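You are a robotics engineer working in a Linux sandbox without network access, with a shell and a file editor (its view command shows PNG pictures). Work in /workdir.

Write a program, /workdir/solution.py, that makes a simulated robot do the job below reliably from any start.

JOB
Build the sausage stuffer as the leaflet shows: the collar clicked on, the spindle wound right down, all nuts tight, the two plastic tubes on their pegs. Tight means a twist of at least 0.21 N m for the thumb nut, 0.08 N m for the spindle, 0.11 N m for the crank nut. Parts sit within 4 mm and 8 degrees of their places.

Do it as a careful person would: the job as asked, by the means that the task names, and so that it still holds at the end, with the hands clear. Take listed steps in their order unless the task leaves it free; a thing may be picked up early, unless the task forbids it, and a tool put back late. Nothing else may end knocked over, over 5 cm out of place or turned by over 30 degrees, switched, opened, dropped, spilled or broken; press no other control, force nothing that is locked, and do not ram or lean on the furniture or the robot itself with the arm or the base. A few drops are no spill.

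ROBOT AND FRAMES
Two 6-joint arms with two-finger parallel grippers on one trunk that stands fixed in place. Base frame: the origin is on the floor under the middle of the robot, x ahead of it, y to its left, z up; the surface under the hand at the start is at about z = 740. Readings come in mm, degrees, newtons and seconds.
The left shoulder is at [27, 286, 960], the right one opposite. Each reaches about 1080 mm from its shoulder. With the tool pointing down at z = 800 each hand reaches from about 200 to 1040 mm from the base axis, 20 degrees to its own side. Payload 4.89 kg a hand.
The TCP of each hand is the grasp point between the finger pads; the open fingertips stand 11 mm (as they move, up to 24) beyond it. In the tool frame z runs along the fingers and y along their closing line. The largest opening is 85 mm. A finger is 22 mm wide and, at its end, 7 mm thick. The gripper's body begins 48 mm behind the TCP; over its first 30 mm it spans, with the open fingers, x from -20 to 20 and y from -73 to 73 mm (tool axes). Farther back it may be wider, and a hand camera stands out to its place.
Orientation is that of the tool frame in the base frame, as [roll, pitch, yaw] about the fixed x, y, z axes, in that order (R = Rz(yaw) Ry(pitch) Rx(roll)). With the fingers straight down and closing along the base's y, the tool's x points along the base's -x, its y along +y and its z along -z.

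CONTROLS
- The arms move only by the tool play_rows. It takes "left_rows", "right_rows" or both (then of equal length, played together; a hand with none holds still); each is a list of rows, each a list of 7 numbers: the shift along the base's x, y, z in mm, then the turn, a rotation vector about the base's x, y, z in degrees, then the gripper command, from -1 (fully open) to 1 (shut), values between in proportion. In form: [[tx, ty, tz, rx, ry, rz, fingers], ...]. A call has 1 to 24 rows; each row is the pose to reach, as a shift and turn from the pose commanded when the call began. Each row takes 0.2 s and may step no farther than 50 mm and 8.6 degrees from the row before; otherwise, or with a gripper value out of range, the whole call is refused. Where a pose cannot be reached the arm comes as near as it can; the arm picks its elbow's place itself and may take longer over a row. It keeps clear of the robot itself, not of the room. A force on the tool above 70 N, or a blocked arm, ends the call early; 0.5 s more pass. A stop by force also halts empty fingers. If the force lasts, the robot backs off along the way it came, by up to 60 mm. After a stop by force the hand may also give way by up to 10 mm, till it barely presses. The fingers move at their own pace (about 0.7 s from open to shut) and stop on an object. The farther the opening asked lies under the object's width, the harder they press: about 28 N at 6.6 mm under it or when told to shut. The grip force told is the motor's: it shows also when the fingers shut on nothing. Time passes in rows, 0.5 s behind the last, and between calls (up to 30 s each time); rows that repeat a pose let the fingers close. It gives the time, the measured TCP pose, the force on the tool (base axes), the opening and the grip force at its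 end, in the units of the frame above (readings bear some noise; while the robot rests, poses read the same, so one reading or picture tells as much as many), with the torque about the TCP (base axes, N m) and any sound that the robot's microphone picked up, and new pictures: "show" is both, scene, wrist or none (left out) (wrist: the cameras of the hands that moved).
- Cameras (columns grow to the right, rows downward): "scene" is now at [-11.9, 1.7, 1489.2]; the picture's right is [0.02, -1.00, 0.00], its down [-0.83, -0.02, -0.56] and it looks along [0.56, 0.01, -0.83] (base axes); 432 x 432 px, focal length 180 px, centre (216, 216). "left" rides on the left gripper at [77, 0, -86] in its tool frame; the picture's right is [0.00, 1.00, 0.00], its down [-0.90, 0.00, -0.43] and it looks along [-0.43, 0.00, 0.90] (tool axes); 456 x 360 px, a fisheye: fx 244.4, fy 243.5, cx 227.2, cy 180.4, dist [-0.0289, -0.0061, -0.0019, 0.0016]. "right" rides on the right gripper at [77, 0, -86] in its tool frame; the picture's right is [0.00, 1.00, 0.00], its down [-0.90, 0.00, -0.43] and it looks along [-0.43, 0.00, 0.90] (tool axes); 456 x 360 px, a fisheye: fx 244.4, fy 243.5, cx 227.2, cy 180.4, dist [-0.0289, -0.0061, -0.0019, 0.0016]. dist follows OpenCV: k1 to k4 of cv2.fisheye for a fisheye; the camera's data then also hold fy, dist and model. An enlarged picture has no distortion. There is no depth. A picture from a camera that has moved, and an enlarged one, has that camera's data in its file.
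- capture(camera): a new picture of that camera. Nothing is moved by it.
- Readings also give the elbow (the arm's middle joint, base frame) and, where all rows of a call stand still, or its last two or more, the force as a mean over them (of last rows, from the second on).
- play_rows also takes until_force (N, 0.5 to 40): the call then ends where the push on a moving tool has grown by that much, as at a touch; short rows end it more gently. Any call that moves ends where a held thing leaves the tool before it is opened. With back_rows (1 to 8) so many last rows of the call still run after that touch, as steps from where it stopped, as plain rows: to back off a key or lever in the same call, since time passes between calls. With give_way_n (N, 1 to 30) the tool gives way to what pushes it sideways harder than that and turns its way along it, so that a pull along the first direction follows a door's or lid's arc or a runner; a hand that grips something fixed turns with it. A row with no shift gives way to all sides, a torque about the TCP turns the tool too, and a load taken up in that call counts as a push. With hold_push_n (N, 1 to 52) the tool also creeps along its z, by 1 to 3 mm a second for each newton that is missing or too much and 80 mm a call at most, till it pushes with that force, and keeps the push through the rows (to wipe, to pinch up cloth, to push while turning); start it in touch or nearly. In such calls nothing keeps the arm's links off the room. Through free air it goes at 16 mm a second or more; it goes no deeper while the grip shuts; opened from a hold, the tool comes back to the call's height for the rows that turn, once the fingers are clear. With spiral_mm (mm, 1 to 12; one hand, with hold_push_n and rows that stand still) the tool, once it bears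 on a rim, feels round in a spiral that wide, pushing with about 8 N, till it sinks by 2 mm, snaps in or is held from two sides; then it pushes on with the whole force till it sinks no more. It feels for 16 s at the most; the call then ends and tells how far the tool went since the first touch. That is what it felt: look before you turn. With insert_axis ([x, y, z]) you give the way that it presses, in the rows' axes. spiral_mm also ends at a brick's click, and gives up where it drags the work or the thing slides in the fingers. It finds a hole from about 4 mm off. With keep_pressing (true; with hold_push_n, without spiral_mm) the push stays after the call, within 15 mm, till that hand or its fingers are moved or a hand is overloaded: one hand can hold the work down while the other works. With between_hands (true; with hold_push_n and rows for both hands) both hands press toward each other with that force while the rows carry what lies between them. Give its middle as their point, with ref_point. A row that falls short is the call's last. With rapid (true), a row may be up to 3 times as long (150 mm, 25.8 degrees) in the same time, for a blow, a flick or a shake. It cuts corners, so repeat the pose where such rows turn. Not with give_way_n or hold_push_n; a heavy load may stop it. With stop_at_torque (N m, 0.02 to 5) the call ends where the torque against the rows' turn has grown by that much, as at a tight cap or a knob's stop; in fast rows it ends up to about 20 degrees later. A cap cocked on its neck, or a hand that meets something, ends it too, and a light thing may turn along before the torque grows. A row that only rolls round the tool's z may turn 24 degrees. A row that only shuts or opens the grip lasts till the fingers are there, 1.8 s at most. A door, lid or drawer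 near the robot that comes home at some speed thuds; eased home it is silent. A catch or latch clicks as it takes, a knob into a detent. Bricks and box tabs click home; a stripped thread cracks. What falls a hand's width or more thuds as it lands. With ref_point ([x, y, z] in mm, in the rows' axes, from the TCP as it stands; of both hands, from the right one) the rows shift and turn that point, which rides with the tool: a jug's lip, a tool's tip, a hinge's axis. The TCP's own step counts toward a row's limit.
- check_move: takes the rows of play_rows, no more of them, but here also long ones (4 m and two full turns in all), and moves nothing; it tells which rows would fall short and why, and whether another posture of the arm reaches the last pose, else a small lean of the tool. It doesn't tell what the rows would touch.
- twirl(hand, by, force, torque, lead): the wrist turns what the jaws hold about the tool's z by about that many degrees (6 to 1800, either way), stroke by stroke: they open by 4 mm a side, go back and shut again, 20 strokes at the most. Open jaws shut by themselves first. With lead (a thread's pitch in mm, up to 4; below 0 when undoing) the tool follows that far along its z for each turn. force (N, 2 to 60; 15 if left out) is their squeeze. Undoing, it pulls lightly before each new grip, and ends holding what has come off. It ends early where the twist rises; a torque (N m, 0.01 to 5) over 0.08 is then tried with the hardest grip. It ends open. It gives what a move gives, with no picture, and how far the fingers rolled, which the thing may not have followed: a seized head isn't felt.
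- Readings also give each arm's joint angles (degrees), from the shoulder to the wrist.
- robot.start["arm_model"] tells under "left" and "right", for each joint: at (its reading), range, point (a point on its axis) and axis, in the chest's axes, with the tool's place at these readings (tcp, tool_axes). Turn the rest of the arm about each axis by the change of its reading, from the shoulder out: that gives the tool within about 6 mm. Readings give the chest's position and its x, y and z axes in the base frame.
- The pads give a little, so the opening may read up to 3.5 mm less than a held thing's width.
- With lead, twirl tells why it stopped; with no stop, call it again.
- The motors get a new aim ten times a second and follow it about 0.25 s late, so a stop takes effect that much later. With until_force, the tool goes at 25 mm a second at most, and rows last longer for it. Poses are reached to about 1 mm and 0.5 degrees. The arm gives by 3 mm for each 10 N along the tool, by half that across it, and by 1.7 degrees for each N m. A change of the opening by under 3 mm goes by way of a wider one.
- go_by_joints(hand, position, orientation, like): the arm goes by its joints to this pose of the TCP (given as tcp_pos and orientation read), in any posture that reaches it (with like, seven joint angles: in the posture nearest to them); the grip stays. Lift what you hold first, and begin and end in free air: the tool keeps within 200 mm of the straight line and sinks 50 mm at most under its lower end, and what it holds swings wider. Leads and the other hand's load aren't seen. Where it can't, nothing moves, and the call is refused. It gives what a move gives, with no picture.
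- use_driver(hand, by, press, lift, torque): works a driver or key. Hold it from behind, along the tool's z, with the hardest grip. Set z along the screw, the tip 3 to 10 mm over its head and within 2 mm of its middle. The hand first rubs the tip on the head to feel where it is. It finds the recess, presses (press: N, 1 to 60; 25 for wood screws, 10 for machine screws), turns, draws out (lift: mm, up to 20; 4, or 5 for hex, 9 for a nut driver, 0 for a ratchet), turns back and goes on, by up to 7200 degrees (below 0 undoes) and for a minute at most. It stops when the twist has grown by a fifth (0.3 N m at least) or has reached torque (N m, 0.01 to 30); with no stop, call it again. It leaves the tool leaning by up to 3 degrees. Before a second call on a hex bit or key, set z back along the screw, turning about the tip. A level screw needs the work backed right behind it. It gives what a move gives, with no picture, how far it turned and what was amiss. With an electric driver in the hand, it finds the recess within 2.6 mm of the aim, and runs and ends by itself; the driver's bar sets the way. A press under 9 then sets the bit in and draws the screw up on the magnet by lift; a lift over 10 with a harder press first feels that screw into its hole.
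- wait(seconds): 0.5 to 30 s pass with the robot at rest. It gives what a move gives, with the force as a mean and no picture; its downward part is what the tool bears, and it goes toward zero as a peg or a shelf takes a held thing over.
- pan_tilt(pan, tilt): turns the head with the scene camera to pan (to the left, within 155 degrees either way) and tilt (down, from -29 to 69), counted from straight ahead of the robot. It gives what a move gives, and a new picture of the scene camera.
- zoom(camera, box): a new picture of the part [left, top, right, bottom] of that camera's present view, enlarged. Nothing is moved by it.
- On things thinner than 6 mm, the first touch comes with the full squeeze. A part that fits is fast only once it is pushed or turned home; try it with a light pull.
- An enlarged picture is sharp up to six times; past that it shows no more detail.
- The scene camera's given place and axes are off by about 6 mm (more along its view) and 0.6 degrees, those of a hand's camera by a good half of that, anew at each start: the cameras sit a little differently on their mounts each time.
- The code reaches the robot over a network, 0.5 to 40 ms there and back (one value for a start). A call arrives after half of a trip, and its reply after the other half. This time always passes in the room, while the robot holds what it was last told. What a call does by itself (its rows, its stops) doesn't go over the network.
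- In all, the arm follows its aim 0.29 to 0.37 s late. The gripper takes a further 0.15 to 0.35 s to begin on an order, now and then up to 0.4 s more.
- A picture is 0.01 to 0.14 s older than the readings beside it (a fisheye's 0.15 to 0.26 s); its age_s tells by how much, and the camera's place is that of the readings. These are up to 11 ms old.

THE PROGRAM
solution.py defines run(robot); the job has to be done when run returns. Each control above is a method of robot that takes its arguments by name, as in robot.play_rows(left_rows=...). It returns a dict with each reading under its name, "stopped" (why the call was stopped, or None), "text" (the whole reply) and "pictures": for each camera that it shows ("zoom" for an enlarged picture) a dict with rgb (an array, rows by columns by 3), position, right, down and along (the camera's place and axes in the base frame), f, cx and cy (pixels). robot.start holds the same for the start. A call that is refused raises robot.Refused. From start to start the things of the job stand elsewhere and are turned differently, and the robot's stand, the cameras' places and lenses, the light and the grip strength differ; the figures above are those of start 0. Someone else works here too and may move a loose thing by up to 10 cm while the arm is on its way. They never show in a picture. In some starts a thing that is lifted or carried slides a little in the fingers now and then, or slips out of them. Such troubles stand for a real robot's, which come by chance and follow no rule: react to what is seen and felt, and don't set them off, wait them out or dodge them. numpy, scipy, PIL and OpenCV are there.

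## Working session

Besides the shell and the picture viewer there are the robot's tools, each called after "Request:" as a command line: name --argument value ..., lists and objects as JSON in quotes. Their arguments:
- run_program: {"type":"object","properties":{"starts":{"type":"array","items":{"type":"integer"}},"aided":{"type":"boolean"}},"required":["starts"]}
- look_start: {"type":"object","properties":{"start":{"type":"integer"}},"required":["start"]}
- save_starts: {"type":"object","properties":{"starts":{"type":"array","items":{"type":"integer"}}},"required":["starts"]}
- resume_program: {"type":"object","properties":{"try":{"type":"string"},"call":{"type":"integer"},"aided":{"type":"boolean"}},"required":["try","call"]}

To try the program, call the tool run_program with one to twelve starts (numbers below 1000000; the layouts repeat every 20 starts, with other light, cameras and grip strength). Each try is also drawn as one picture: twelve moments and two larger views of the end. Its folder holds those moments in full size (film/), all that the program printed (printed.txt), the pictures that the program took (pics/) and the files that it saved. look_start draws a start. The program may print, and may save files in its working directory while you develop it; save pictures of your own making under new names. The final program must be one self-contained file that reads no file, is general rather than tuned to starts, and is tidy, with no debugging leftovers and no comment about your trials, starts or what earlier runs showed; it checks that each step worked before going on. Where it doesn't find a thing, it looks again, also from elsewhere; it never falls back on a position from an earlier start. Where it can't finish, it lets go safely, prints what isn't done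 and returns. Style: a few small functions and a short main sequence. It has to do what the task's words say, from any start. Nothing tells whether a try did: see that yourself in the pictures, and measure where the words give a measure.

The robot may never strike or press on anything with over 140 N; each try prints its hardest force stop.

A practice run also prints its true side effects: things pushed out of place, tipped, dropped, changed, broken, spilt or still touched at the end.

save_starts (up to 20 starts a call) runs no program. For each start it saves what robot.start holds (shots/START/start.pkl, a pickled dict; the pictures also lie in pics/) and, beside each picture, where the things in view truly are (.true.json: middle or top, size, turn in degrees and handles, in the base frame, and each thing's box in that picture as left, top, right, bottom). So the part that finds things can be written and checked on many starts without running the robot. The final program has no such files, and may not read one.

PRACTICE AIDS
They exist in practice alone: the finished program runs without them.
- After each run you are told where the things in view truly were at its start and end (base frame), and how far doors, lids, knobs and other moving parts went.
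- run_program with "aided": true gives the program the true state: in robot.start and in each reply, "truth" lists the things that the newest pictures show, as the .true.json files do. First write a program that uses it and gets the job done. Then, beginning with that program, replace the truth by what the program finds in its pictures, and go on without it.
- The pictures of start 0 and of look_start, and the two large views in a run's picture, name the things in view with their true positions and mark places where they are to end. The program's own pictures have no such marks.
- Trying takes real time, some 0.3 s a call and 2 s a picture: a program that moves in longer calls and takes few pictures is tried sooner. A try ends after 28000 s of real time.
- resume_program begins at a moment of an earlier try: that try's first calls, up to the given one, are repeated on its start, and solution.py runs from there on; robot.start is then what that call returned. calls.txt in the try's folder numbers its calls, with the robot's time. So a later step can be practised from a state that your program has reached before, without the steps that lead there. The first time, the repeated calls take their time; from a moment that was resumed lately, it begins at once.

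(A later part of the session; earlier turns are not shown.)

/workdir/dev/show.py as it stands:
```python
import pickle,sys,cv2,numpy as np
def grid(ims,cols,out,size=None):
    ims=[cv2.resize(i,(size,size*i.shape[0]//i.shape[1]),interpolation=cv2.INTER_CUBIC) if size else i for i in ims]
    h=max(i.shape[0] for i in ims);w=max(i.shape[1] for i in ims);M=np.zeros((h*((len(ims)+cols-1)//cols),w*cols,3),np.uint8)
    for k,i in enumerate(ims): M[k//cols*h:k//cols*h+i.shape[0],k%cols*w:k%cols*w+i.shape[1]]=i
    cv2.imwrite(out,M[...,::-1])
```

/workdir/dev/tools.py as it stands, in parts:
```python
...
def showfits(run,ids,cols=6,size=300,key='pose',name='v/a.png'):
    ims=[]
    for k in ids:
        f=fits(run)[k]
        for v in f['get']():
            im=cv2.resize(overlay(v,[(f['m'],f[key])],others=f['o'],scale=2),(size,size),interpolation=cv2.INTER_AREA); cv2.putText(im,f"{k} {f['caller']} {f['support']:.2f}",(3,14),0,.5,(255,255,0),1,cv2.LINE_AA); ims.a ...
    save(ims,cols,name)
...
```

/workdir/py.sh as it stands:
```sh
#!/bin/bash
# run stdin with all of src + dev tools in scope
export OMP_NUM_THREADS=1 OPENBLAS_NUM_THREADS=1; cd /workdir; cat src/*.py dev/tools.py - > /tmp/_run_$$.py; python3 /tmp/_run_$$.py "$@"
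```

```bash
cd /workdir && sed -n '/^ 139 /,/^ 200 /p' runs/037_start5/log.txt | cut -c1-190 | head -90; cat dev/tools.py | head -60
```

```text
 139  241.2 fit#54 find BODY sup 0.58 moved [-2.8  0.5  0.3  1.9  3.7  9.3] at [ 762.6 -251.9  745.2] tilt 7.6
 139  241.2 SEARCH barrel [ 582.6 -303.9  749.5] 300 -> [ 780.6 -248.1  785.6] tilt 8
 141  249.8     12r [ 159.9  149.9 -170.5    3.8   -0.2  -23.9] r  -> [ 773.8 -289.4  967.8] F [-0.4 -0.9  0.3] w 85.3 0.0  left_mean force: [0.17, -0.02, -0.08] right_mean force: [0.62, 0.2
 144  254.2     18r [-35.4  49.3  -0.7   0.6   0.  -90.2] r  -> [ 738.3 -240.5  966.3] F [0.1 0.2 0.1] w 85.3 0.1  left_mean force: [0.15, 0.24, -0.16] right_mean force: [-0.18, 0.03, 0.17]
 145  254.2 fit#55 measure BARREL sup 0.69 moved [-1.6  0.4  0.9 -0.1 -0.1 -2.1] at [ 761.  -251.5  746.1] tilt 7.5
 145  254.2 fit#56 measure BARREL sup 0.68 moved [ 0.   0.  -0.   0.1 -0.   0.6] at [ 761.  -251.5  746.1] tilt 7.5
 145  254.2 fit#57 measure BARREL sup 0.68 moved [ 0.4  0.   3.   0.1 -0.   0.6] at [ 761.  -251.5  746.1] tilt 7.5
 145  254.2 fit#58 measure BARREL sup 0.68 moved [-0.4  0.1 -3.   0.1 -0.   0.6] at [ 761.  -251.5  746.1] tilt 7.5
 145  254.2 > take barrel
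 145  254.2 > approach barrel
 147  258.6     10r [  41.5   32.  -105.3    3.8   29.4    6.7] r  -> [ 779.  -207.1  860.6] F [-1.2 -0.3  0.1] w 17.6 0.0  left_mean force: [-0.09, -0.27, 0.14] right_mean force: [-0.23, 0.
 147  258.6 grip cost 2.0 lean 7 open 18 back 35 room 12 right
 148  258.6 fit#59 take BARREL sup 0.58 moved [ 0.   0.  -0.  -0.1  0.2  0.1] at [ 761.1 -251.5  746.1] tilt 7.6
 148  258.6 fit#60 take BARREL sup 0.57 moved [ 0.   0.  -0.1  0.   0.1  0.6] at [ 761.  -251.4  746. ] tilt 7.6
 149  261.4     10r [ -4.1  -1.  -34.4   0.    0.3   0.8] r {'until_force': 4.0} -> [ 775.5 -209.   826.7] F [-0.3 -0.2 -0.4] w 17.6 0.0  
 150  262.8     2r [0. 0. 0. 0. 0. 0.] r  -> [ 775.6 -209.   826.8] F [-0.1  0.2  0.7] w 3.9 29.8  left_mean force: [-0.12, 0.05, 0.17] right_mean force: [0.29, -0.18, 0.18]
 150  262.8 > put
 150  262.8 > hover
 150  262.8 > draw_out
 151  264.3     4r [ 0.  0. 30.  0.  0.  0.] r  -> [ 775.5 -209.2  856.1] F [-0.5 -0.5 -3.6] w 3.9 30.2  
 153  269.7     23r [-226.3  196.4   35.7    5.    -7.    78.3] r  -> [552.8 -10.9 890.3] F [ 0.3  0.4 -2.7] w 3.9 30.5  left_mean force: [-0.19, 0.01, -0.09] right_mean force: [0.4, -0.01, 
 153  269.7 > check_host
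 154  269.7 fit#61 check_host BASE sup 0.63 moved [ 0.3 -0.9  0.   0.   0.   0.4] at [591.8 -26.  739.5] tilt 0.0
 155  269.7 fit#62 fitted BARREL sup 0.34 moved [ 0.1  1.4 -0.7  0.2  0.1  3.3] at [595.3 -22.1 807.9] tilt 0.2
 155  269.7 fit#63 fitted BARREL sup 0.40 moved [ 0.1  1.3  0.2  0.2 -0.   2. ] at [595.2 -22.1 804.8] tilt 0.2
 155  269.7 fit#64 fitted BARREL sup 0.31 moved [-0.3  2.5  0.3  1.2  0.6  1.7] at [594.9 -20.9 800.9] tilt 1.3
 155  269.7 fit#65 fitted BARREL sup 0.29 moved [ 0.4  2.7  1.9  1.2 -0.   1.3] at [595.5 -20.8 798.5] tilt 1.2
 155  269.7 fit#66 fitted BARREL sup 0.26 moved [ 1.3  3.2  1.1  1.5 -0.7  0.6] at [596.5 -20.2 793.7] tilt 1.7
 155  269.7 fit#67 fitted BARREL sup 0.19 moved [-0.1 -0.2 -0.1 -1.   0.2 -0.3] at [595.  -23.6 788.5] tilt 1.0
 155  269.7 fit#68 fitted BARREL sup 0.18 moved [-0.2 -0.4  0.3 -1.1  0.1 -0.9] at [595.  -23.8 784.9] tilt 1.1
 155  269.7 fit#69 fitted BARREL sup 0.20 moved [-0.3 -0.5  0.1 -1.1  0.1 -0.5] at [594.9 -23.9 780.7] tilt 1.1
 155  269.7 fit#70 fitted BARREL sup 0.25 moved [-0.1  1.4  0.4  1.1 -0.9  0.2] at [608.9  28.  836. ] tilt 57.3
 155  269.7 fit#71 fitted BARREL sup 0.27 moved [ 0.3  0.9 -0.6  1.1 -1.3  1.6] at [607.9  22.4 828.2] tilt 49.4
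 155  269.7 fit#72 fitted BARREL sup 0.25 moved [ 1.5  2.6  0.3  2.2 -0.4 -0.5] at [607.5  17.9 823. ] tilt 42.3
 155  269.7 fit#73 fitted BARREL sup 0.23 moved [ 0.8  1.3 -0.6  0.2  0.  -1. ] at [604.8   9.8 817.1] tilt 32.2
 155  269.7 fit#74 fitted BARREL sup 0.24 moved [ 0.3  1.3 -1.1 -0.  -0.2  0.6] at [602.3   2.4 812.6] tilt 24.0
 155  269.7 fit#75 fitted BARREL sup 0.21 moved [ 0.2  0.9 -0.7 -0.3 -0.1  0.4] at [600.   -6.  810.1] tilt 15.7
 155  269.7 fit#76 fitted BARREL sup 0.26 moved [-1.  -1.8  0.1 -2.4  1.1  0.9] at [596.4 -16.9 809.2] tilt 5.4
 155  269.7 fit#77 fitted BARREL sup 0.21 moved [-0.5  0.  -0.5 -0.7  0.6  0.5] at [592.3 -31.8 808.8] tilt 8.8
 155  269.7 fit#78 fitted BARREL sup 0.19 moved [-0.5  0.5 -0.2  0.6  0.1 -0.5] at [590.  -39.5 811. ] tilt 15.4
 155  269.7 fit#79 fitted BARREL sup 0.17 moved [ 0.3  1.4  0.   0.5 -0.6 -0.2] at [588.6 -46.4 814.3] tilt 23.4
 155  269.7 fit#80 fitted BARREL sup 0.14 moved [-0.4 -0.5  0.8  1.1  0.1  1.1] at [585.9 -55.6 819.3] tilt 31.0
 155  269.7 fit#81 fitted BARREL sup 0.16 moved [-0.  -0.9  1.2  1.  -0.3  1.2] at [584.3 -62.8 824.8] tilt 38.9
 155  269.7 fit#82 fitted BARREL sup 0.13 moved [-0.3  0.1  0.2  0.2  0.3  0.7] at [582.4 -67.7 830. ] tilt 47.8
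 155  269.7 fit#83 fitted BARREL sup 0.21 moved [-1.7 -0.3  1.1 -1.4  0.7 -0.7] at [579.6 -73.2 837.7] tilt 57.6
 155  269.7 fit#84 fitted BARREL sup 0.24 moved [-0.5 -0.4 -0.8 -0.4 -1.   1.5] at [608.6  26.3 829.8] tilt 55.9
 155  269.7 fit#85 fitted BARREL sup 0.26 moved [ 0.5  1.2  0.5  1.7 -0.8  1. ] at [608.2  22.6 824.2] tilt 49.9
 155  269.7 fit#86 fitted BARREL sup 0.23 moved [ 0.4  0.1 -0.5 -0.8 -0.5  1.1] at [606.4  15.4 817.2] tilt 39.4
 155  269.7 fit#87 fitted BARREL sup 0.17 moved [ 0.8  0.6  0.   0.5 -0.9  1.2] at [604.9   9.1 812.7] tilt 32.7
 155  269.7 fit#88 fitted BARREL sup 0.22 moved [-0.3  0.1  0.3 -0.2  0.7 -1.1] at [601.7   1.2 809. ] tilt 23.6
 155  269.7 fit#89 fitted BARREL sup 0.23 moved [ 0.1 -0.2 -0.  -0.1 -0.4  0.7] at [599.9  -7.  805.8] tilt 16.0
 155  269.7 fit#90 fitted BARREL sup 0.26 moved [-0.4 -1.6 -0.  -2.   0.2  1.3] at [597.1 -16.6 804.1] tilt 6.0
 155  269.7 fit#91 fitted BARREL sup 0.24 moved [-0.5  1.   1.1  1.3  0.1 -0.7] at [592.3 -30.8 805.4] tilt 6.8
 155  269.7 fit#92 fitted BARREL sup 0.20 moved [-0.7  0.4  0.8  0.7  0.5  0.1] at [589.8 -39.6 807. ] tilt 15.5
 155  269.7 fit#93 fitted BARREL sup 0.17 moved [-0.   0.5  0.4  0.9  0.6  1.8] at [588.3 -47.3 809.6] tilt 23.3
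 155  269.7 fit#94 fitted BARREL sup 0.16 moved [-0.5 -0.6 -0.4  0.8  0.7  1.3] at [585.7 -55.8 813.1] tilt 31.4
 155  269.7 fit#95 fitted BARREL sup 0.13 moved [-0.2  0.4  0.2 -0.6  1.1  1. ] at [584.2 -61.5 818.8] tilt 40.9
 155  269.7 fit#96 fitted BARREL sup 0.15 moved [ 0.   0.6 -0.   0.1  0.5  0.9] at [582.7 -67.3 824.7] tilt 48.0
 155  269.7 fit#97 fitted BARREL sup 0.20 moved [-1.6  0.1  0.  -1.2  1.5 -1.1] at [579.6 -72.8 831.6] tilt 57.6
 155  269.7 fit#98 fitted BARREL sup 0.23 moved [ 0.1  0.1 -0.  -1.3  0.4  0.4] at [609.2  26.8 825.5] tilt 54.7
 155  269.7 fit#99 fitted BARREL sup 0.24 moved [ 1.   0.2  0.9 -0.5 -0.2 -1.1] at [608.6  21.7 819.6] tilt 47.6
 155  269.7 fit#100 fitted BARREL sup 0.20 moved [ 0.8  0.9  0.1 -0.9  0.1  0.7] at [606.7  16.3 812.9] tilt 39.1
 155  269.7 fit#101 fitted BARREL sup 0.13 moved [ 0.3  0.6  0.3 -0.4 -0.6 -0.2] at [604.4   9.1 808. ] tilt 31.8
 155  269.7 fit#102 fitted BARREL sup 0.17 moved [-0.   1.   0.8 -0.2 -0.9  2.2] at [601.9   2.1 804.5] tilt 24.0
 155  269.7 fit#103 fitted BARREL sup 0.23 moved [ 0.2  0.3  0.2 -0.6 -0.5  1.7] at [599.9  -6.5 801.1] tilt 15.6
 155  269.7 fit#104 fitted BARREL sup 0.21 moved [ 0.1 -0.5 -0.5 -1.1 -0.  -0. ] at [597.6 -15.6 798.6] tilt 7.0
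 155  269.7 fit#105 fitted BARREL sup 0.23 moved [ 0.2  0.5  0.6  0.6 -0.3  2.1] at [593.  -31.3 799.9] tilt 7.3
 155  269.7 fit#106 fitted BARREL sup 0.18 moved [-0.6  0.9  1.1  0.6  0.2 -0.7] at [589.9 -39.1 802.3] tilt 15.5
 155  269.7 fit#107 fitted BARREL sup 0.15 moved [-0.5  0.6 -0.   0.9 -0.1 -0.4] at [587.8 -47.2 804.2] tilt 23.2
 155  269.7 fit#108 fitted BARREL sup 0.16 moved [-1.3 -0.7 -0.1 -0.1 -0.  -1.4] at [585.  -55.9 808.3] tilt 32.0
 155  269.7 fit#109 fitted BARREL sup 0.13 moved [-0.1  0.4 -0.1  3.3 -0.5  0.6] at [584.3 -61.5 813.5] tilt 36.7
 155  269.7 fit#110 fitted BARREL sup 0.10 moved [-0.1  0.7  0.2  0.6  0.7  0.8] at [582.6 -67.1 819.9] tilt 47.6
 155  269.7 fit#111 fitted BARREL sup 0.15 moved [-0.8  0.9  1.3 -0.3  0.3 -0.3] at [580.5 -72.1 827.9] tilt 56.4
 155  269.7 fit#112 fitted BARREL sup 0.22 moved [ 0.3 -1.  -0.6 -3.4  1.3 -1.2] at [609.4  25.6 819.9] tilt 52.4
 155  269.7 fit#113 fitted BARREL sup 0.23 moved [ 0.7 -0.2 -0.2 -0.3 -0.7 -0.6] at [608.3  21.3 813.5] tilt 47.9
 155  269.7 fit#114 fitted BARREL sup 0.22 moved [ 1.4  2.   0.4  0.9 -1.7 -0.2] at [607.4  17.3 808.1] tilt 41.4
 155  269.7 fit#115 fitted BARREL sup 0.15 moved [ 1.3  2.2 -0.5  2.1 -1.2  1.2] at [605.3  10.7 802.2] tilt 34.3
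 155  269.7 fit#116 fitted BARREL sup 0.18 moved [-0.3 -2.  -0.2 -1.5 -0.2 -0.7] at [601.7  -1.  798.5] tilt 22.6
 155  269.7 fit#117 fitted BARREL sup 0.21 moved [ 0.3  0.4 -0.9 -0.7  0.  -0.4] at [600.1  -6.4 794.9] tilt 15.3
 155  269.7 fit#118 fitted BARREL sup 0.25 moved [ 1.   2.2 -1.4  1.1 -1.   1.5] at [598.5 -12.9 792.7] tilt 9.4
 155  269.7 fit#119 fitted BARREL sup 0.21 moved [-0.8  0.3  0.4  0.4  0.7  0.8] at [592.  -31.5 794.7] tilt 7.9
 155  269.7 fit#120 fitted BARREL sup 0.18 moved [-0.3 -0.1 -0.9 -0.3 -0.4 -1.3] at [590.3 -40.  795.3] tilt 16.1
 155  269.7 fit#121 fitted BARREL sup 0.15 moved [-0.8  0.1 -0.   0.   0.  -1.1] at [587.5 -47.7 799.2] tilt 24.0
 155  269.7 fit#122 fitted BARREL sup 0.16 moved [-1.4 -1.1 -0.3 -0.8  0.5 -1. ] at [584.9 -56.2 803.2] tilt 32.9
 155  269.7 fit#123 fitted BARREL sup 0.13 moved [-0.7 -0.3  0.7  1.2 -1.  -1.4] at [583.7 -62.2 809.3] tilt 38.6
 155  269.7 fit#124 fitted BARREL sup 0.13 moved [-1.6  0.1 -0.5 -1.  -0.1 -1.9] at [581.2 -67.7 814.3] tilt 49.0
 155  269.7 fit#125 fitted BARREL sup 0.15 moved [-1.1  0.7  0.1 -0.8 -0.5 -1.7] at [580.1 -72.2 821.8] tilt 56.6
 155  269.7 fit#126 fitted BARREL sup 0.22 moved [ 0.8  0.4 -0.3 -1.2 -0.3 -0.6] at [609.9  27.  815.2] tilt 54.9
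 155  269.7 fit#127 fitted BARREL sup 0.23 moved [ 0.7  0.2  0.1  0.5 -0.6 -0.7] at [608.3  21.6 808.9] tilt 48.6
 155  269.7 fit#128 fitted BARREL sup 0.16 moved [-0.5 -1.3 -1.2 -1.  -0.2  0.2] at [605.5  14.  801.6] tilt 39.1
import pickle,sys,time,glob
sys.path.insert(0,'/workdir/dev')
from show import grid
np.set_printoptions(precision=2,suppress=True,linewidth=170)
def overlay(view,shapes,scale=2,others=(),col=(0,255,0),crop=None):
    im=cv2.resize(view.rgb,None,fx=scale,fy=scale,interpolation=cv2.INTER_CUBIC)
    allp=[]
    for m,p in shapes:
        pts,_=visible_contour(m,p,view,[s for s in [*shapes,*others] if s[1] is not p],most=3000)
        px=(view.project(apply(p,pts))+.5)*scale-.5; allp.append(px)
        for u,v in px: cv2.circle(im,(int(round(u*8)),int(round(v*8))),6,col,-1,cv2.LINE_AA,3)
    if crop and len(np.vstack(allp)):
        a=np.vstack(allp); c=(a.min(0)+a.max(0))/2; h=int((a.max(0)-a.min(0)).max()/2*crop)+4
        im=cv2.getRectSubPix(im,(2*h,2*h),(float(c[0]),float(c[1])))
    return im
def ortho(view,T,w,h,res=4,step=10):
    """picture of the plane z=0 of frame T; x to the right, y up; grid ticks"""
    xs=np.arange(w[0],w[1],1/res); ys=np.arange(h[1],h[0],-1/res); X,Y=np.meshgrid(xs,ys)
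    px=view.project(apply(T,np.stack([X,Y,0*X],-1))).astype(np.float32)
    im=cv2.remap(view.rgb,px,None,cv2.INTER_CUBIC).copy()
    for x in range(int(np.ceil(w[0]/step))*step,int(w[1]),step):
        u=int((x-w[0])*res); cv2.putText(im,str(x),(u-8,10),0,.33,(255,255,255),1,cv2.LINE_AA)
        for y in range(int(np.ceil(h[0]/step))*step,int(h[1]),step):
            v=int((h[1]-y)*res); cv2.drawMarker(im,(u,v),(0,255,255),cv2.MARKER_CROSS,3)
            cv2.putText(im,str(y),(0,v+3),0,.33,(255,255,255),1,cv2.LINE_AA)
    return im
def PP(T): return f"{T[:3,3]} rpy {Rotation.from_matrix(T[:3,:3]).as_euler('xyz',degrees=True)}"
from scipy.spatial import cKDTree
def shapefit(build,prm,groups,reaches=(3,2,1.2,.7,.5,.4),fixed=(),cams=None,focal=False,verbose=True):
    """groups: list of dict(pose,views,slack,others). cams: {name: correction} refined if given (view.hand, view.given)"""
    prm=dict(prm); keys=[k for k in prm if k not in fixed]; p0=dict(prm)
    for g in groups: g['start']=g['pose']
    names=list(cams) if cams else []; fs={n:0. for n in names}
    n=len(keys)+6*len(groups)+7*len(names)
    for reach in reaches:
      for it in range(2):
        m=build(**prm); ms=[build(**{**prm,k:prm[k]+.1}) for k in keys]
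        H=np.zeros((n,n)); b=np.zeros(n); W=[]
        for i,k in enumerate(keys): H[i,i]+=1/2**2; b[i]+=(p0[k]-prm[k])/2**2
        for gi,g in enumerate(groups):
            o=len(keys)+6*gi; S=np.diag(1/np.array(g.get('slack',FREE),float)**2); H[o:o+6,o:o+6]+=S; b[o:o+6]+=S@step_to(g['pose'],g['start'])
            T=g['pose']
            for v in g['views']:
                pts,tan=visible_contour(m,T,v,g.get('others',()),most=3000)
                if len(pts)<8: continue
                pts=apply(T,pts); tan=tan@T[:3,:3].T
                ac,gap,w=v.find_edges(pts,tan,reach); J=np.zeros((len(pts),n)); W.append(w)
                for i,mm in enumerate(ms):
                    q,qt=mm.contour(T,v.eye)
                    _,j=cKDTree(np.hstack([q,5*qt])).query(np.hstack([pts,5*tan])); d=q[j]-pts
                    mt=unit(qt[j]+tan); d=d-mt*(d*mt).sum(1,keepdims=True)
                    J[:,i]=np.clip((d*ac).sum(1)/.1,-2,2)*(norm(d,axis=1)<.4)
                J[:,o:o+6]=lever(pts,ac,T[:3,3])
                if cams:
                    c=len(keys)+6*len(groups)+7*names.index(v.hand)
                    J[:,c:c+6]=-lever(apply(inv(v.given),pts),ac@v.given[:3,:3],cams[v.hand][:3,3])
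                    if focal: J[:,c+6]=.01*(apply(inv(v.pose),pts)[:,:2]*(ac@v.pose[:3,:3])[:,:2]).sum(1)
                H+=J.T*w@J/reach**2; b+=J.T@(w*gap)/reach**2
        st=np.linalg.solve(H+1e-2*np.eye(n),b)
        for i,k in enumerate(keys): prm[k]+=st[i]
```

```bash
cd /workdir && grep -n "def best_guise" -A16 src/*.py | cut -d- -f3- ; grep -n "def fit(" -B1 -A40 src/c_vision.py | cut -d- -f2-; grep "fit#" runs/037_start5/log.txt | grep -v fitted | sed -n '55,200p' | cut -c1-130 | awk 'NR%3==1'; ./py.sh <<EOF
showfits('runs/037_start5',[56,59,63],4,380)
EOF
```

```text
src/d_finding.py:170:def best_guise(part, pose, views, others):
    """Of the poses in which a part looks much the same, the one that lays its telling detail on the most edges."""
    def evidence(guise):
        contours = visible_contours(part.detail, guise, views, [(part.model, guise), *others])
        return sum((view.find_edges(apply(guise, points), tangents @ guise[:3, :3].T, 1)[2] - 0.3).sum()
                   for view, points, tangents in contours)

    return max((pose @ change for change in part.guises), key=evidence)

105:def fit(model, pose, views, others=(), slack=FREE, reaches=(3, 1.5, 0.8, 0.4), axes=np.eye(3)):
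    """Moves a model onto the edges in the views; `slack` is how far it may stray along and about `axes`.

    Returns its pose and the share of its edges that were found.
    """
    start, both = pose, np.kron(np.eye(2), axes)
    stiffness = both @ np.diag(1 / slack ** 2) @ both.T
    for reach in reaches:
        contours, weights = visible_contours(model, pose, views, others), []
        for _ in range(3 if contours else 0):
            matrix, pull, weights = stiffness.copy(), stiffness @ step_to(pose, start), []
            for view, points, tangents in contours:
                points = apply(pose, points)
                across, gap, weight = view.find_edges(points, tangents @ pose[:3, :3].T, reach)
                rows = lever(points, across, pose[:3, 3])
                matrix += rows.T * weight @ rows / reach ** 2
                pull += rows.T @ (weight * gap) / reach ** 2
                weights += weight.tolist()
            pose = nudged(pose, np.linalg.solve(matrix + 0.02 * np.eye(6) / reach ** 2, pull))
    return pose, sum(weights) / max(len(weights), 70)


def calibrate(model, pose, views, slack=LEVEL):
    """Fits a thing's pose together with the error of the camera that took the views. Returns both."""
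    start, error = pose, np.zeros(7)
    stiffness = 10 * np.diag(1 / np.r_[slack, 3, 3, 6, 0.4, 0.4, 0.4, 0.3] ** 2)
    for reach in (8, 5, 3, 2, 1, 0.7, 0.5):
        contours = visible_contours(model, pose, views)
        for _ in range(4):
            matrix, pull = stiffness.copy(), stiffness @ np.r_[step_to(pose, start), -error]
            for view, points, tangents in contours:
                points = apply(pose, points)
                across, gap, weight = view.find_edges(points, tangents @ pose[:3, :3].T, reach)
                local, sideways = apply(inv(view.pose), points), across @ view.pose[:3, :3]
                rows = np.column_stack([lever(points, across, pose[:3, 3]), -lever(local, sideways, 0),
                                        (local * sideways)[:, :2].sum(1) / 100])
                matrix += rows.T * weight @ rows / reach ** 2
                pull += rows.T @ (weight * gap) / reach ** 2
            step = np.linalg.solve(matrix, pull)
            pose, error = nudged(pose, step[:6]), error + step[6:]
            for view in views:
 139  241.2 fit#54 find BODY sup 0.58 moved [-2.8  0.5  0.3  1.9  3.7  9.3] at [ 762.6 -251.9  745.2] tilt 7.6
 145  254.2 fit#57 measure BARREL sup 0.68 moved [ 0.4  0.   3.   0.1 -0.   0.6] at [ 761.  -251.5  746.1] tilt 7.5
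 148  258.6 fit#60 take BARREL sup 0.57 moved [ 0.   0.  -0.1  0.   0.1  0.6] at [ 761.  -251.4  746. ] tilt 7.6
 173  321.0 fit#155 measure BARREL sup 0.31 moved [ 0.4 -1.4  0.1  2.1  1.8 -1. ] at [591.8 -26.5 759.6] tilt 2.8
 173  321.0 fit#158 measure BARREL sup 0.56 moved [ 2.3 -0.7 -1.  -0.5 -2.2  2.1] at [590.8 -25.2 759.6] tilt 5.0
 173  321.0 fit#161 measure BARREL sup 0.60 moved [-0.3  0.4 -2.7  0.1  0.1 -0.7] at [590.7 -25.  759.8] tilt 5.1
 190  365.2 fit#164 measure BARREL sup 0.27 moved [0.7 0.3 3.  3.3 2.2 0.5] at [592.2 -24.8 758.5] tilt 3.9
 190  365.2 fit#167 measure BARREL sup 0.27 moved [0.7 0.3 3.  3.3 2.2 0.5] at [592.2 -24.8 758.5] tilt 3.9
 190  365.2 fit#170 measure BARREL sup 0.59 moved [-0.  -0.1  3.1  0.1  0.1 -0.4] at [591.9 -24.7 759.6] tilt 5.2
 193  371.3 fit#173 take BARREL sup 0.53 moved [ 0.2 -0.1 -0.2 -0.3 -0.  -0.2] at [592.  -24.8 759.5] tilt 5.1
 207  408.9 fit#176 measure BARREL sup 0.32 moved [ 1.6 -1.3 -4.4  1.1  2.9  0.1] at [593.  -26.4 759. ] tilt 3.1
 207  408.9 fit#179 measure BARREL sup 0.19 moved [ 0.6 -0.6 -0.1 -0.1  1.  -1.3] at [592.7 -25.6 758.9] tilt 1.0
 216  422.7 fit#182 find BODY sup 0.66 moved [-0.6 -1.7 -0.1 -1.3  0.3 -1. ] at [591.6 -25.2 759.1] tilt 5.1
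 222  434.3 fit#185 measure BARREL sup 0.64 moved [ 0.2 -0.2  3.   0.  -0.   0.1] at [591.8 -25.  759.5] tilt 5.0
 225  438.9 fit#188 take BARREL sup 0.58 moved [ 0.1  0.   0.   0.  -0.   0.9] at [591.9 -24.9 759.5] tilt 5.0
 239  476.8 fit#191 measure BARREL sup 0.31 moved [ 0.2 -1.4 -4.2  2.   2.1 -0.9] at [591.7 -26.5 759.3] tilt 2.9
 239  476.8 fit#194 measure BARREL sup 0.63 moved [-0.1  0.1  0.1  0.1 -0.   1.2] at [590.5 -25.  759.5] tilt 5.1
 242  482.7 fit#197 take BARREL sup 0.64 moved [-0.   0.1  0.  -0.1  0.1  0.4] at [590.5 -25.  759.6] tilt 5.1
 256  520.4 fit#200 measure BARREL sup 0.32 moved [ 0.3 -0.9  0.1  2.3  2.  -0.4] at [591.8 -26.  759.5] tilt 3.0
 256  520.4 fit#203 measure BARREL sup 0.60 moved [-0.1  0.1  0.1  0.1 -0.   1. ] at [590.6 -24.5 759.7] tilt 5.2
 259  525.8 fit#206 take BARREL sup 0.71 moved [ 0.1  0.   0.1 -0.1  0.1  0.1] at [590.8 -24.5 759.8] tilt 5.2Traceback (most recent call last):
  File "/tmp/_run_3036.py", line 1993, in <module>
    showfits('runs/037_start5',[56,59,63],4,380)
    ~~~~~~~~^^^^^^^^^^^^^^^^^^^^^^^^^^^^^^^^^^^^
  File "/tmp/_run_3036.py", line 1968, in showfits
    f=fits(run)[k]
      ~~~~^^^^^
  File "/tmp/_run_3036.py", line 1959, in fits
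    F,vs=pickle.load(open(f'/workdir/runs/{run}/fits.pkl','rb'))
                     ~~~~^^^^^^^^^^^^^^^^^^^^^^^^^^^^^^^^^^^^^^
FileNotFoundError: [Errno 2] No such file or directory: '/workdir/runs/runs/037_start5/fits.pkl'
```

```bash
cd /workdir && sed -n '/^def fits/,$p' dev/tools.py | head -40; ./py.sh <<EOF
showfits('037_start5',[56,59,63,161,185],4,380)
EOF
```

```text
def fits(run):
    F,vs=pickle.load(open(f'/workdir/runs/{run}/fits.pkl','rb'))
    def mk(d):
        v=View({**d['picture'],'rgb':cv2.imdecode(np.frombuffer(d['picture']['rgb'],np.uint8),1)[...,::-1].copy()},screens=[(gripper(w),q) for w,q in d['screens']]); v.pose=d['pose']; v.eye=v.pose[:3,3]; v.f=d['f']; return v
    mk=functools.cache(lambda i,mk=mk:mk(vs[i]))
    for f in F: f['get']=lambda f=f:[mk(i) for i in f['views']]; f['m']=globals().get(f['model']); f['o']=[(globals()[n],q) for n,q in f['others'] if n!='?']
    return F
def showfits(run,ids,cols=6,size=300,key='pose',name='v/a.png'):
    ims=[]
    for k in ids:
        f=fits(run)[k]
        for v in f['get']():
            im=cv2.resize(overlay(v,[(f['m'],f[key])],others=f['o'],scale=2),(size,size),interpolation=cv2.INTER_AREA); cv2.putText(im,f"{k} {f['caller']} {f['support']:.2f}",(3,14),0,.5,(255,255,0),1,cv2.LINE_AA); ims.append(im)
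    save(ims,cols,name)
FOUND_ORDER={'left':[None,None,0,3,4,5,1,2,6],'right':[None,None,9,15,7,8,18,12,13,16,10,11,17,14]}
class FakeRobot:
    Refused=KeyError
    def __init__(s,st): s.start=st
@functools.cache
def FOUND(): return {**pickle.load(open('/workdir/dev/found0.pkl','rb')),**pickle.load(open('/workdir/dev/found10.pkl','rb'))}
def layout(i):
    d=SET()[i]; b=Bench(FakeRobot(d['start'])); b.unsure=[]
    b.base.pose=d['left']['base']; b.table=b.base.pose[2,3]
    for n,s in (('left',1),('right',-1)):
        L=FOUND()[i,n]; dz=shift(z=b.table-d[n]['base'][2,3]); b.leaflet.pose=dz@L[0]; b.boards[s].pose=dz@L[1]
        for k,p in zip(FOUND_ORDER[n][2:],L[2:]): b.parts[k].pose=dz@p@(shift(z=-4.7) if k in (12,13) else np.eye(4))
    return b
def snap(run,k):
    s=pickle.load(open(f'/workdir/runs/{run}/snaps.pkl','rb'))[k]; st=s['start']
    st={**st,'pictures':{n:{**p,'rgb':np.zeros((360,456,3),np.uint8)} for n,p in st['pictures'].items()}}
    b=Bench(FakeRobot(st)); s=s['state']; b.table=s['table']; b.unsure=[]
    for t,p in zip((b.base,b.leaflet,b.boards[1],b.boards[-1]),s['poses']): t.pose=p
    for t,(p,d) in zip(b.parts,s['parts']): t.pose,t.placed=p,d
    for k,(e,w) in s['hands'].items(): b.hands[k].error,b.hands[k].white=e,w
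    return b
```

View /workdir/v/a.png

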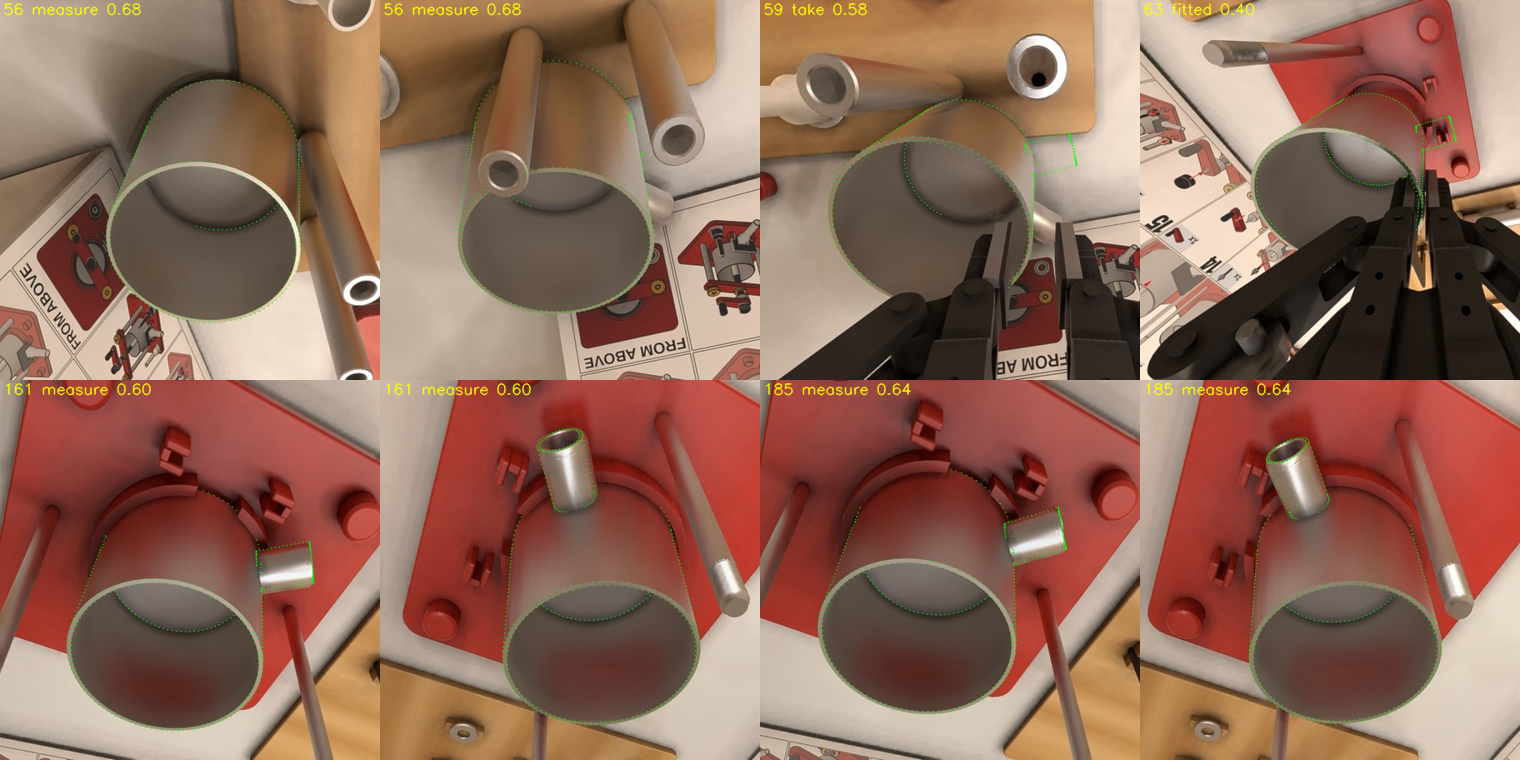

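```bash
cd /workdir && sed -n '/^ 112 /,/^ 140 /p' runs/037_start10/log.txt | cut -c1-170 | grep -v "^ *[0-9]* *[0-9.]* >" | head -50; grep "fit#.*take" runs/037_start10/log.txt | cut -c1-120;  grep "fit#.*take" runs/037_start9/log.txt | cut -c1-120
```

```text
 112  200.3 fit#50 find BODY sup 0.22 moved [ 2.4  0.9 -3.1  0.3  0.2  0.7] at [706.4 -35.  782.7] tilt 91.1
 112  200.3 SEARCH barrel [553.6 -95.4 749.7] 130 -> [685.9   1.7 768.8] tilt 91
 114  207.9     23r [ 91.4  16.7 -37.5  -3.   -4.  127.5] l  -> [650.8 -21.1 951.5] F [0.9 0.7 0.6] w 40.1 0.0  left_mean force: [0.26, -0.16, 0.2] right_mean force: [-0.
 117  212.3     18r [ 11.9  58.5  -0.9   0.4   0.1 -89.9] l  -> [662.5  36.9 950.3] F [-0.1 -0.2  0. ] w 40.1 0.1  left_mean force: [0.08, -0.14, -0.07] right_mean force:
 118  212.3 fit#51 measure BARREL sup 0.13 moved [ 0.7 -2.3 -3.4  1.   0.5 -3.2] at [707.1 -37.3 779.3] tilt 90.0
 118  212.3 fit#52 measure BARREL sup 0.46 moved [-0.4 -0.  -0.6  0.1  0.9 -0. ] at [720.6 -28.1 785.3] tilt 89.7
 118  212.3 fit#53 measure BARREL sup 0.46 moved [-0.1  0.1 -0.1  0.8 -1.   0.1] at [720.5 -28.  785.2] tilt 89.6
 118  212.3 fit#54 measure BARREL sup 0.42 moved [-1.5  2.4 -0.3  0.9 -1.2 -0. ] at [720.7 -28.3 785. ] tilt 89.6
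 118  212.3 fit#55 measure BARREL sup 0.48 moved [ 1.3 -2.2 -0.3 -0.4  1.8  0.1] at [720.3 -27.7 785. ] tilt 89.2
 120  217.5     8r [  31.1   57.  -126.1  -16.2  -16.    -1.1] l  -> [693.8  94.1 824.1] F [0.1 0.1 0.2] w 18.6 0.0  left_mean force: [0.49, 0.11, 0.05] right_mean force:
 120  217.5 grip cost 10.0 lean 44 open 18 back 35 room 12 left
 121  217.5 fit#56 take BARREL sup 0.45 moved [ 0.   0.  -0.  -0.  -0.1 -0.1] at [720.3 -27.7 785. ] tilt 89.2
 121  217.5 fit#57 take BARREL sup 0.44 moved [ 0.1 -0.2 -0.  -3.   4.5  0.1] at [720.4 -27.9 785. ] tilt 89.3
 122  220.2     9r [ 15.4 -19.4 -29.3  -3.1   4.6   0.1] l {'until_force': 4.0} -> [708.5  75.2 794.9] F [ 0.2  1.3 -0.6] w 18.6 0.1  
 123  221.7     2r [0. 0. 0. 0. 0. 0.] l  -> [709.2  74.8 794.7] F [0.9 0.3 0.2] w 0.0 16.4  left_mean force: [-0.23, 0.3, 0.24] right_mean force: [-0.19, 0.17, 0.09]
 123  221.7 TROUBLE take the fingers missed it
 124  223.2     2r [0. 0. 0. 0. 0. 0.] l  -> [709.2  74.8 794.7] F [-0.7 -0.1 -0.5] w 7.8 0.1  left_mean force: [-0.09, -0.04, 0.09] right_mean force: [0.13, 0.01, -0.09]
 125  224.6     3r [-12.7  20.9  25.    0.    0.    0. ] l  -> [696.2  95.7 820.7] F [-0.4  0.  -0.7] w 7.8 0.0  
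 126  225.7     2r [0. 0. 0. 0. 0. 0.] r  -> [ 399.  -520.1 1090.9] F [-0.1  0.3 -0.4] w 85.4 0.0  left_mean force: [0.24, 0.06, -0.2] right_mean force: [0.17, 0.11, -0.1
 128  229.1     13r [-29.  -76.8 146.6  12.5  19.4  50.9] l  -> [668.2  20.  967.8] F [0.3 0.1 0.5] w 40.0 0.1  left_mean force: [0.01, 0.12, 0.39] right_mean force: [0.1
 131  233.6     18r [ 45.1  37.4  -0.5   0.1  -0.1 -90.1] l  -> [711.5  56.7 966.2] F [-0.3  0.5  0.1] w 40.0 0.0  left_mean force: [0.07, -0.08, 0.18] right_mean force: 
 132  233.6 fit#58 measure BARREL sup 0.10 moved [-1.9 -1.6  1.6 -6.5  6.2 -0.8] at [718.5 -29.5 786.7] tilt 91.7
 132  233.6 fit#59 measure BARREL sup 0.52 moved [-1.4 -2.8 -4.5  0.6 -0.5 -0.4] at [717.1 -43.7 784.8] tilt 90.2
 132  233.6 fit#60 measure BARREL sup 0.52 moved [ 0. -0.  0. -0. -0. -0.] at [717.1 -43.7 784.8] tilt 90.2
 132  233.6 fit#61 measure BARREL sup 0.48 moved [-1.2  2.7 -0.3  0.5 -0.2  0.1] at [717.2 -43.8 784.6] tilt 89.8
 132  233.6 fit#62 measure BARREL sup 0.52 moved [ 1.  -2.3  0.  -1.8  5.   0.1] at [716.9 -43.3 784.8] tilt 89.7
 134  239.2     11r [ -10.6   22.4 -140.3  -21.5  -14.3   28.9] l  -> [702.7  78.1 827.8] F [-0.1 -0.2  0.8] w 18.4 0.1  left_mean force: [0.5, -0.12, -0.09] right_mean f
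 134  239.2 grip cost 10.0 lean 46 open 18 back 35 room 12 left
 135  239.2 fit#63 take BARREL sup 0.43 moved [-0.   0.  -0.  -0.  -0.1 -0.1] at [717.1 -43.7 784.8] tilt 90.2
 135  239.2 fit#64 take BARREL sup 0.44 moved [-0.  -0.  -0.  -0.1 -0.1 -0.1] at [717.1 -43.8 784.8] tilt 90.3
 136  242.2     10r [ 13.1 -19.5 -26.3   0.3  -0.4   0. ] l {'until_force': 4.0} -> [715.1  59.4 799.4] F [-1.4  0.9  0.4] w 19.4 0.3  
 137  244.1     2r [0. 0. 0. 0. 0. 0.] l  -> [715.1  59.4 799.3] F [-1.2 -0.3  1. ] w 0.0 16.3  left_mean force: [-0.23, 0.28, 0.0] right_mean force: [0.08, 0.02, -0.08]
 137  244.1 TROUBLE take the fingers missed it
 138  245.6     2r [0. 0. 0. 0. 0. 0.] l  -> [715.1  59.5 799.3] F [0.  1.4 0.1] w 8.1 0.0  left_mean force: [-0.26, 0.05, -0.1] right_mean force: [-0.02, 0.08, -0.09]
 139  246.9     3r [-14.8  20.5  24.2   0.    0.    0. ] l  -> [700.3  79.7 822.4] F [-0.1  0.4 -0.1] w 8.1 0.0  
 140  248.0     2r [0. 0. 0. 0. 0. 0.] r  -> [ 398.9 -520.1 1090.9] F [-0.1 -0.6 -0.2] w 85.4 0.0  left_mean force: [0.16, 0.0, 0.1] right_mean force: [0.1, -0.05, 0.01]
  69  134.5 fit#27 take BARREL sup 0.76 moved [-0.3 -0.1 -0.   0.1 -0.1  0.2] at [646.7 120.3 748.3] tilt 0.2
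  69  134.5 fit#28 take BARREL sup 0.56 moved [-0.3 -0.1 -0.1 -0.   0.1  0.3] at [646.8 120.2 748.2] tilt 0.0
  90  165.6 fit#41 take BARREL sup 0.78 moved [-0.4  0.  -0.  -0.  -0.1  0.2] at [651.8 111.3 748.2] tilt 0.4
  90  165.6 fit#42 take BARREL sup 0.54 moved [-0.4  0.  -0.   0.   0.2  0.3] at [651.8 111.3 748.3] tilt 0.0
 121  217.5 fit#56 take BARREL sup 0.45 moved [ 0.   0.  -0.  -0.  -0.1 -0.1] at [720.3 -27.7 785. ] tilt 89.2
 121  217.5 fit#57 take BARREL sup 0.44 moved [ 0.1 -0.2 -0.  -3.   4.5  0.1] at [720.4 -27.9 785. ] tilt 89.3
 135  239.2 fit#63 take BARREL sup 0.43 moved [-0.   0.  -0.  -0.  -0.1 -0.1] at [717.1 -43.7 784.8] tilt 90.2
 135  239.2 fit#64 take BARREL sup 0.44 moved [-0.  -0.  -0.  -0.1 -0.1 -0.1] at [717.1 -43.8 784.8] tilt 90.3
 149  262.1 fit#70 take BARREL sup 0.44 moved [-0.1 -0.  -0.  -0.  -0.   0.1] at [712.7 -58.1 785.3] tilt 89.7
 149  262.1 fit#71 take BARREL sup 0.46 moved [-0.1 -0.1  0.1 -1.   2.7 -0. ] at [712.7 -58.2 785.3] tilt 89.7
 163  285.9 fit#77 take BARREL sup 0.50 moved [-0.1  0.  -0.  -0.  -0.1 -0. ] at [724.6 -65.6 784.5] tilt 89.3
 163  285.9 fit#78 take BARREL sup 0.44 moved [-0.  -0.1 -0.  -1.2  2.  -0. ] at [724.6 -65.8 784.5] tilt 89.3
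 192  335.5 fit#90 take BARREL sup 0.48 moved [-0.  -0.  -0.  -0.  -0.   0.1] at [722.6 -84.2 784.5] tilt 89.9
 192  335.5 fit#91 take BARREL sup 0.45 moved [ 0.   0.   0.   0.  -0.1  0.1] at [722.7 -84.2 784.5] tilt 89.9
  69  131.7 fit#27 take BARREL sup 0.71 moved [ 0.2  0.  -0.1 -0.   0.1  0.1] at [640.  179.4 748.7] tilt 0.1
  69  131.7 fit#28 take BARREL sup 0.60 moved [ 0.2 -0.  -0.1  0.  -0.   0.3] at [640.  179.4 748.6] tilt 0.1
 119  220.5 fit#48 take BARREL sup 0.45 moved [ 0.1 -0.   0.   0.   0.  -0.2] at [614.5 -52.5 816.5] tilt 89.6
 119  220.5 fit#49 take BARREL sup 0.39 moved [ 0.1 -0.2 -0.2 -0.1  0.  -0.1] at [614.5 -52.8 816.2] tilt 89.7
 149  274.5 fit#61 take BARREL sup 0.63 moved [-0.4 -0.   0.  -0.   0.   0. ] at [548.5 -73.2 822.2] tilt 106.0
 149  274.5 fit#62 take BARREL sup 0.52 moved [-0.3 -0.1 -0.  -0.2 -3.6  0.9] at [548.6 -73.2 822.2] tilt 106.0
 171  319.5 fit#71 take BRIDGE sup 0.65 moved [-0.2 -0.   0.   0.  -0.  -0.1] at [ 584.2 -231.9  754.5] tilt 0.4
 171  319.5 fit#72 take BRIDGE sup 0.65 moved [-0.1 -0.1  0.3  0.2  0.   0. ] at [ 584.2 -232.   754.8] tilt 0.4
 207  388.4 fit#89 take BARREL sup 0.39 moved [-0.6 -0.1  0.1  0.  -0.1  0.1] at [548.9 -73.6 821.7] tilt 105.9
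 207  388.4 fit#90 take BARREL sup 0.39 moved [-0.  -0.1  0.1  0.1  0.2 -0. ] at [549.4 -73.6 821.7] tilt 105.8
```

```bash
cd /workdir && ./py.sh <<EOF
showfits('037_start10',[50,55,60,63],4,380)
showfits('037_start9',[47,48,60,61,89],4,380,name='v/b.png')
EOF
```

```text
(no output)
```

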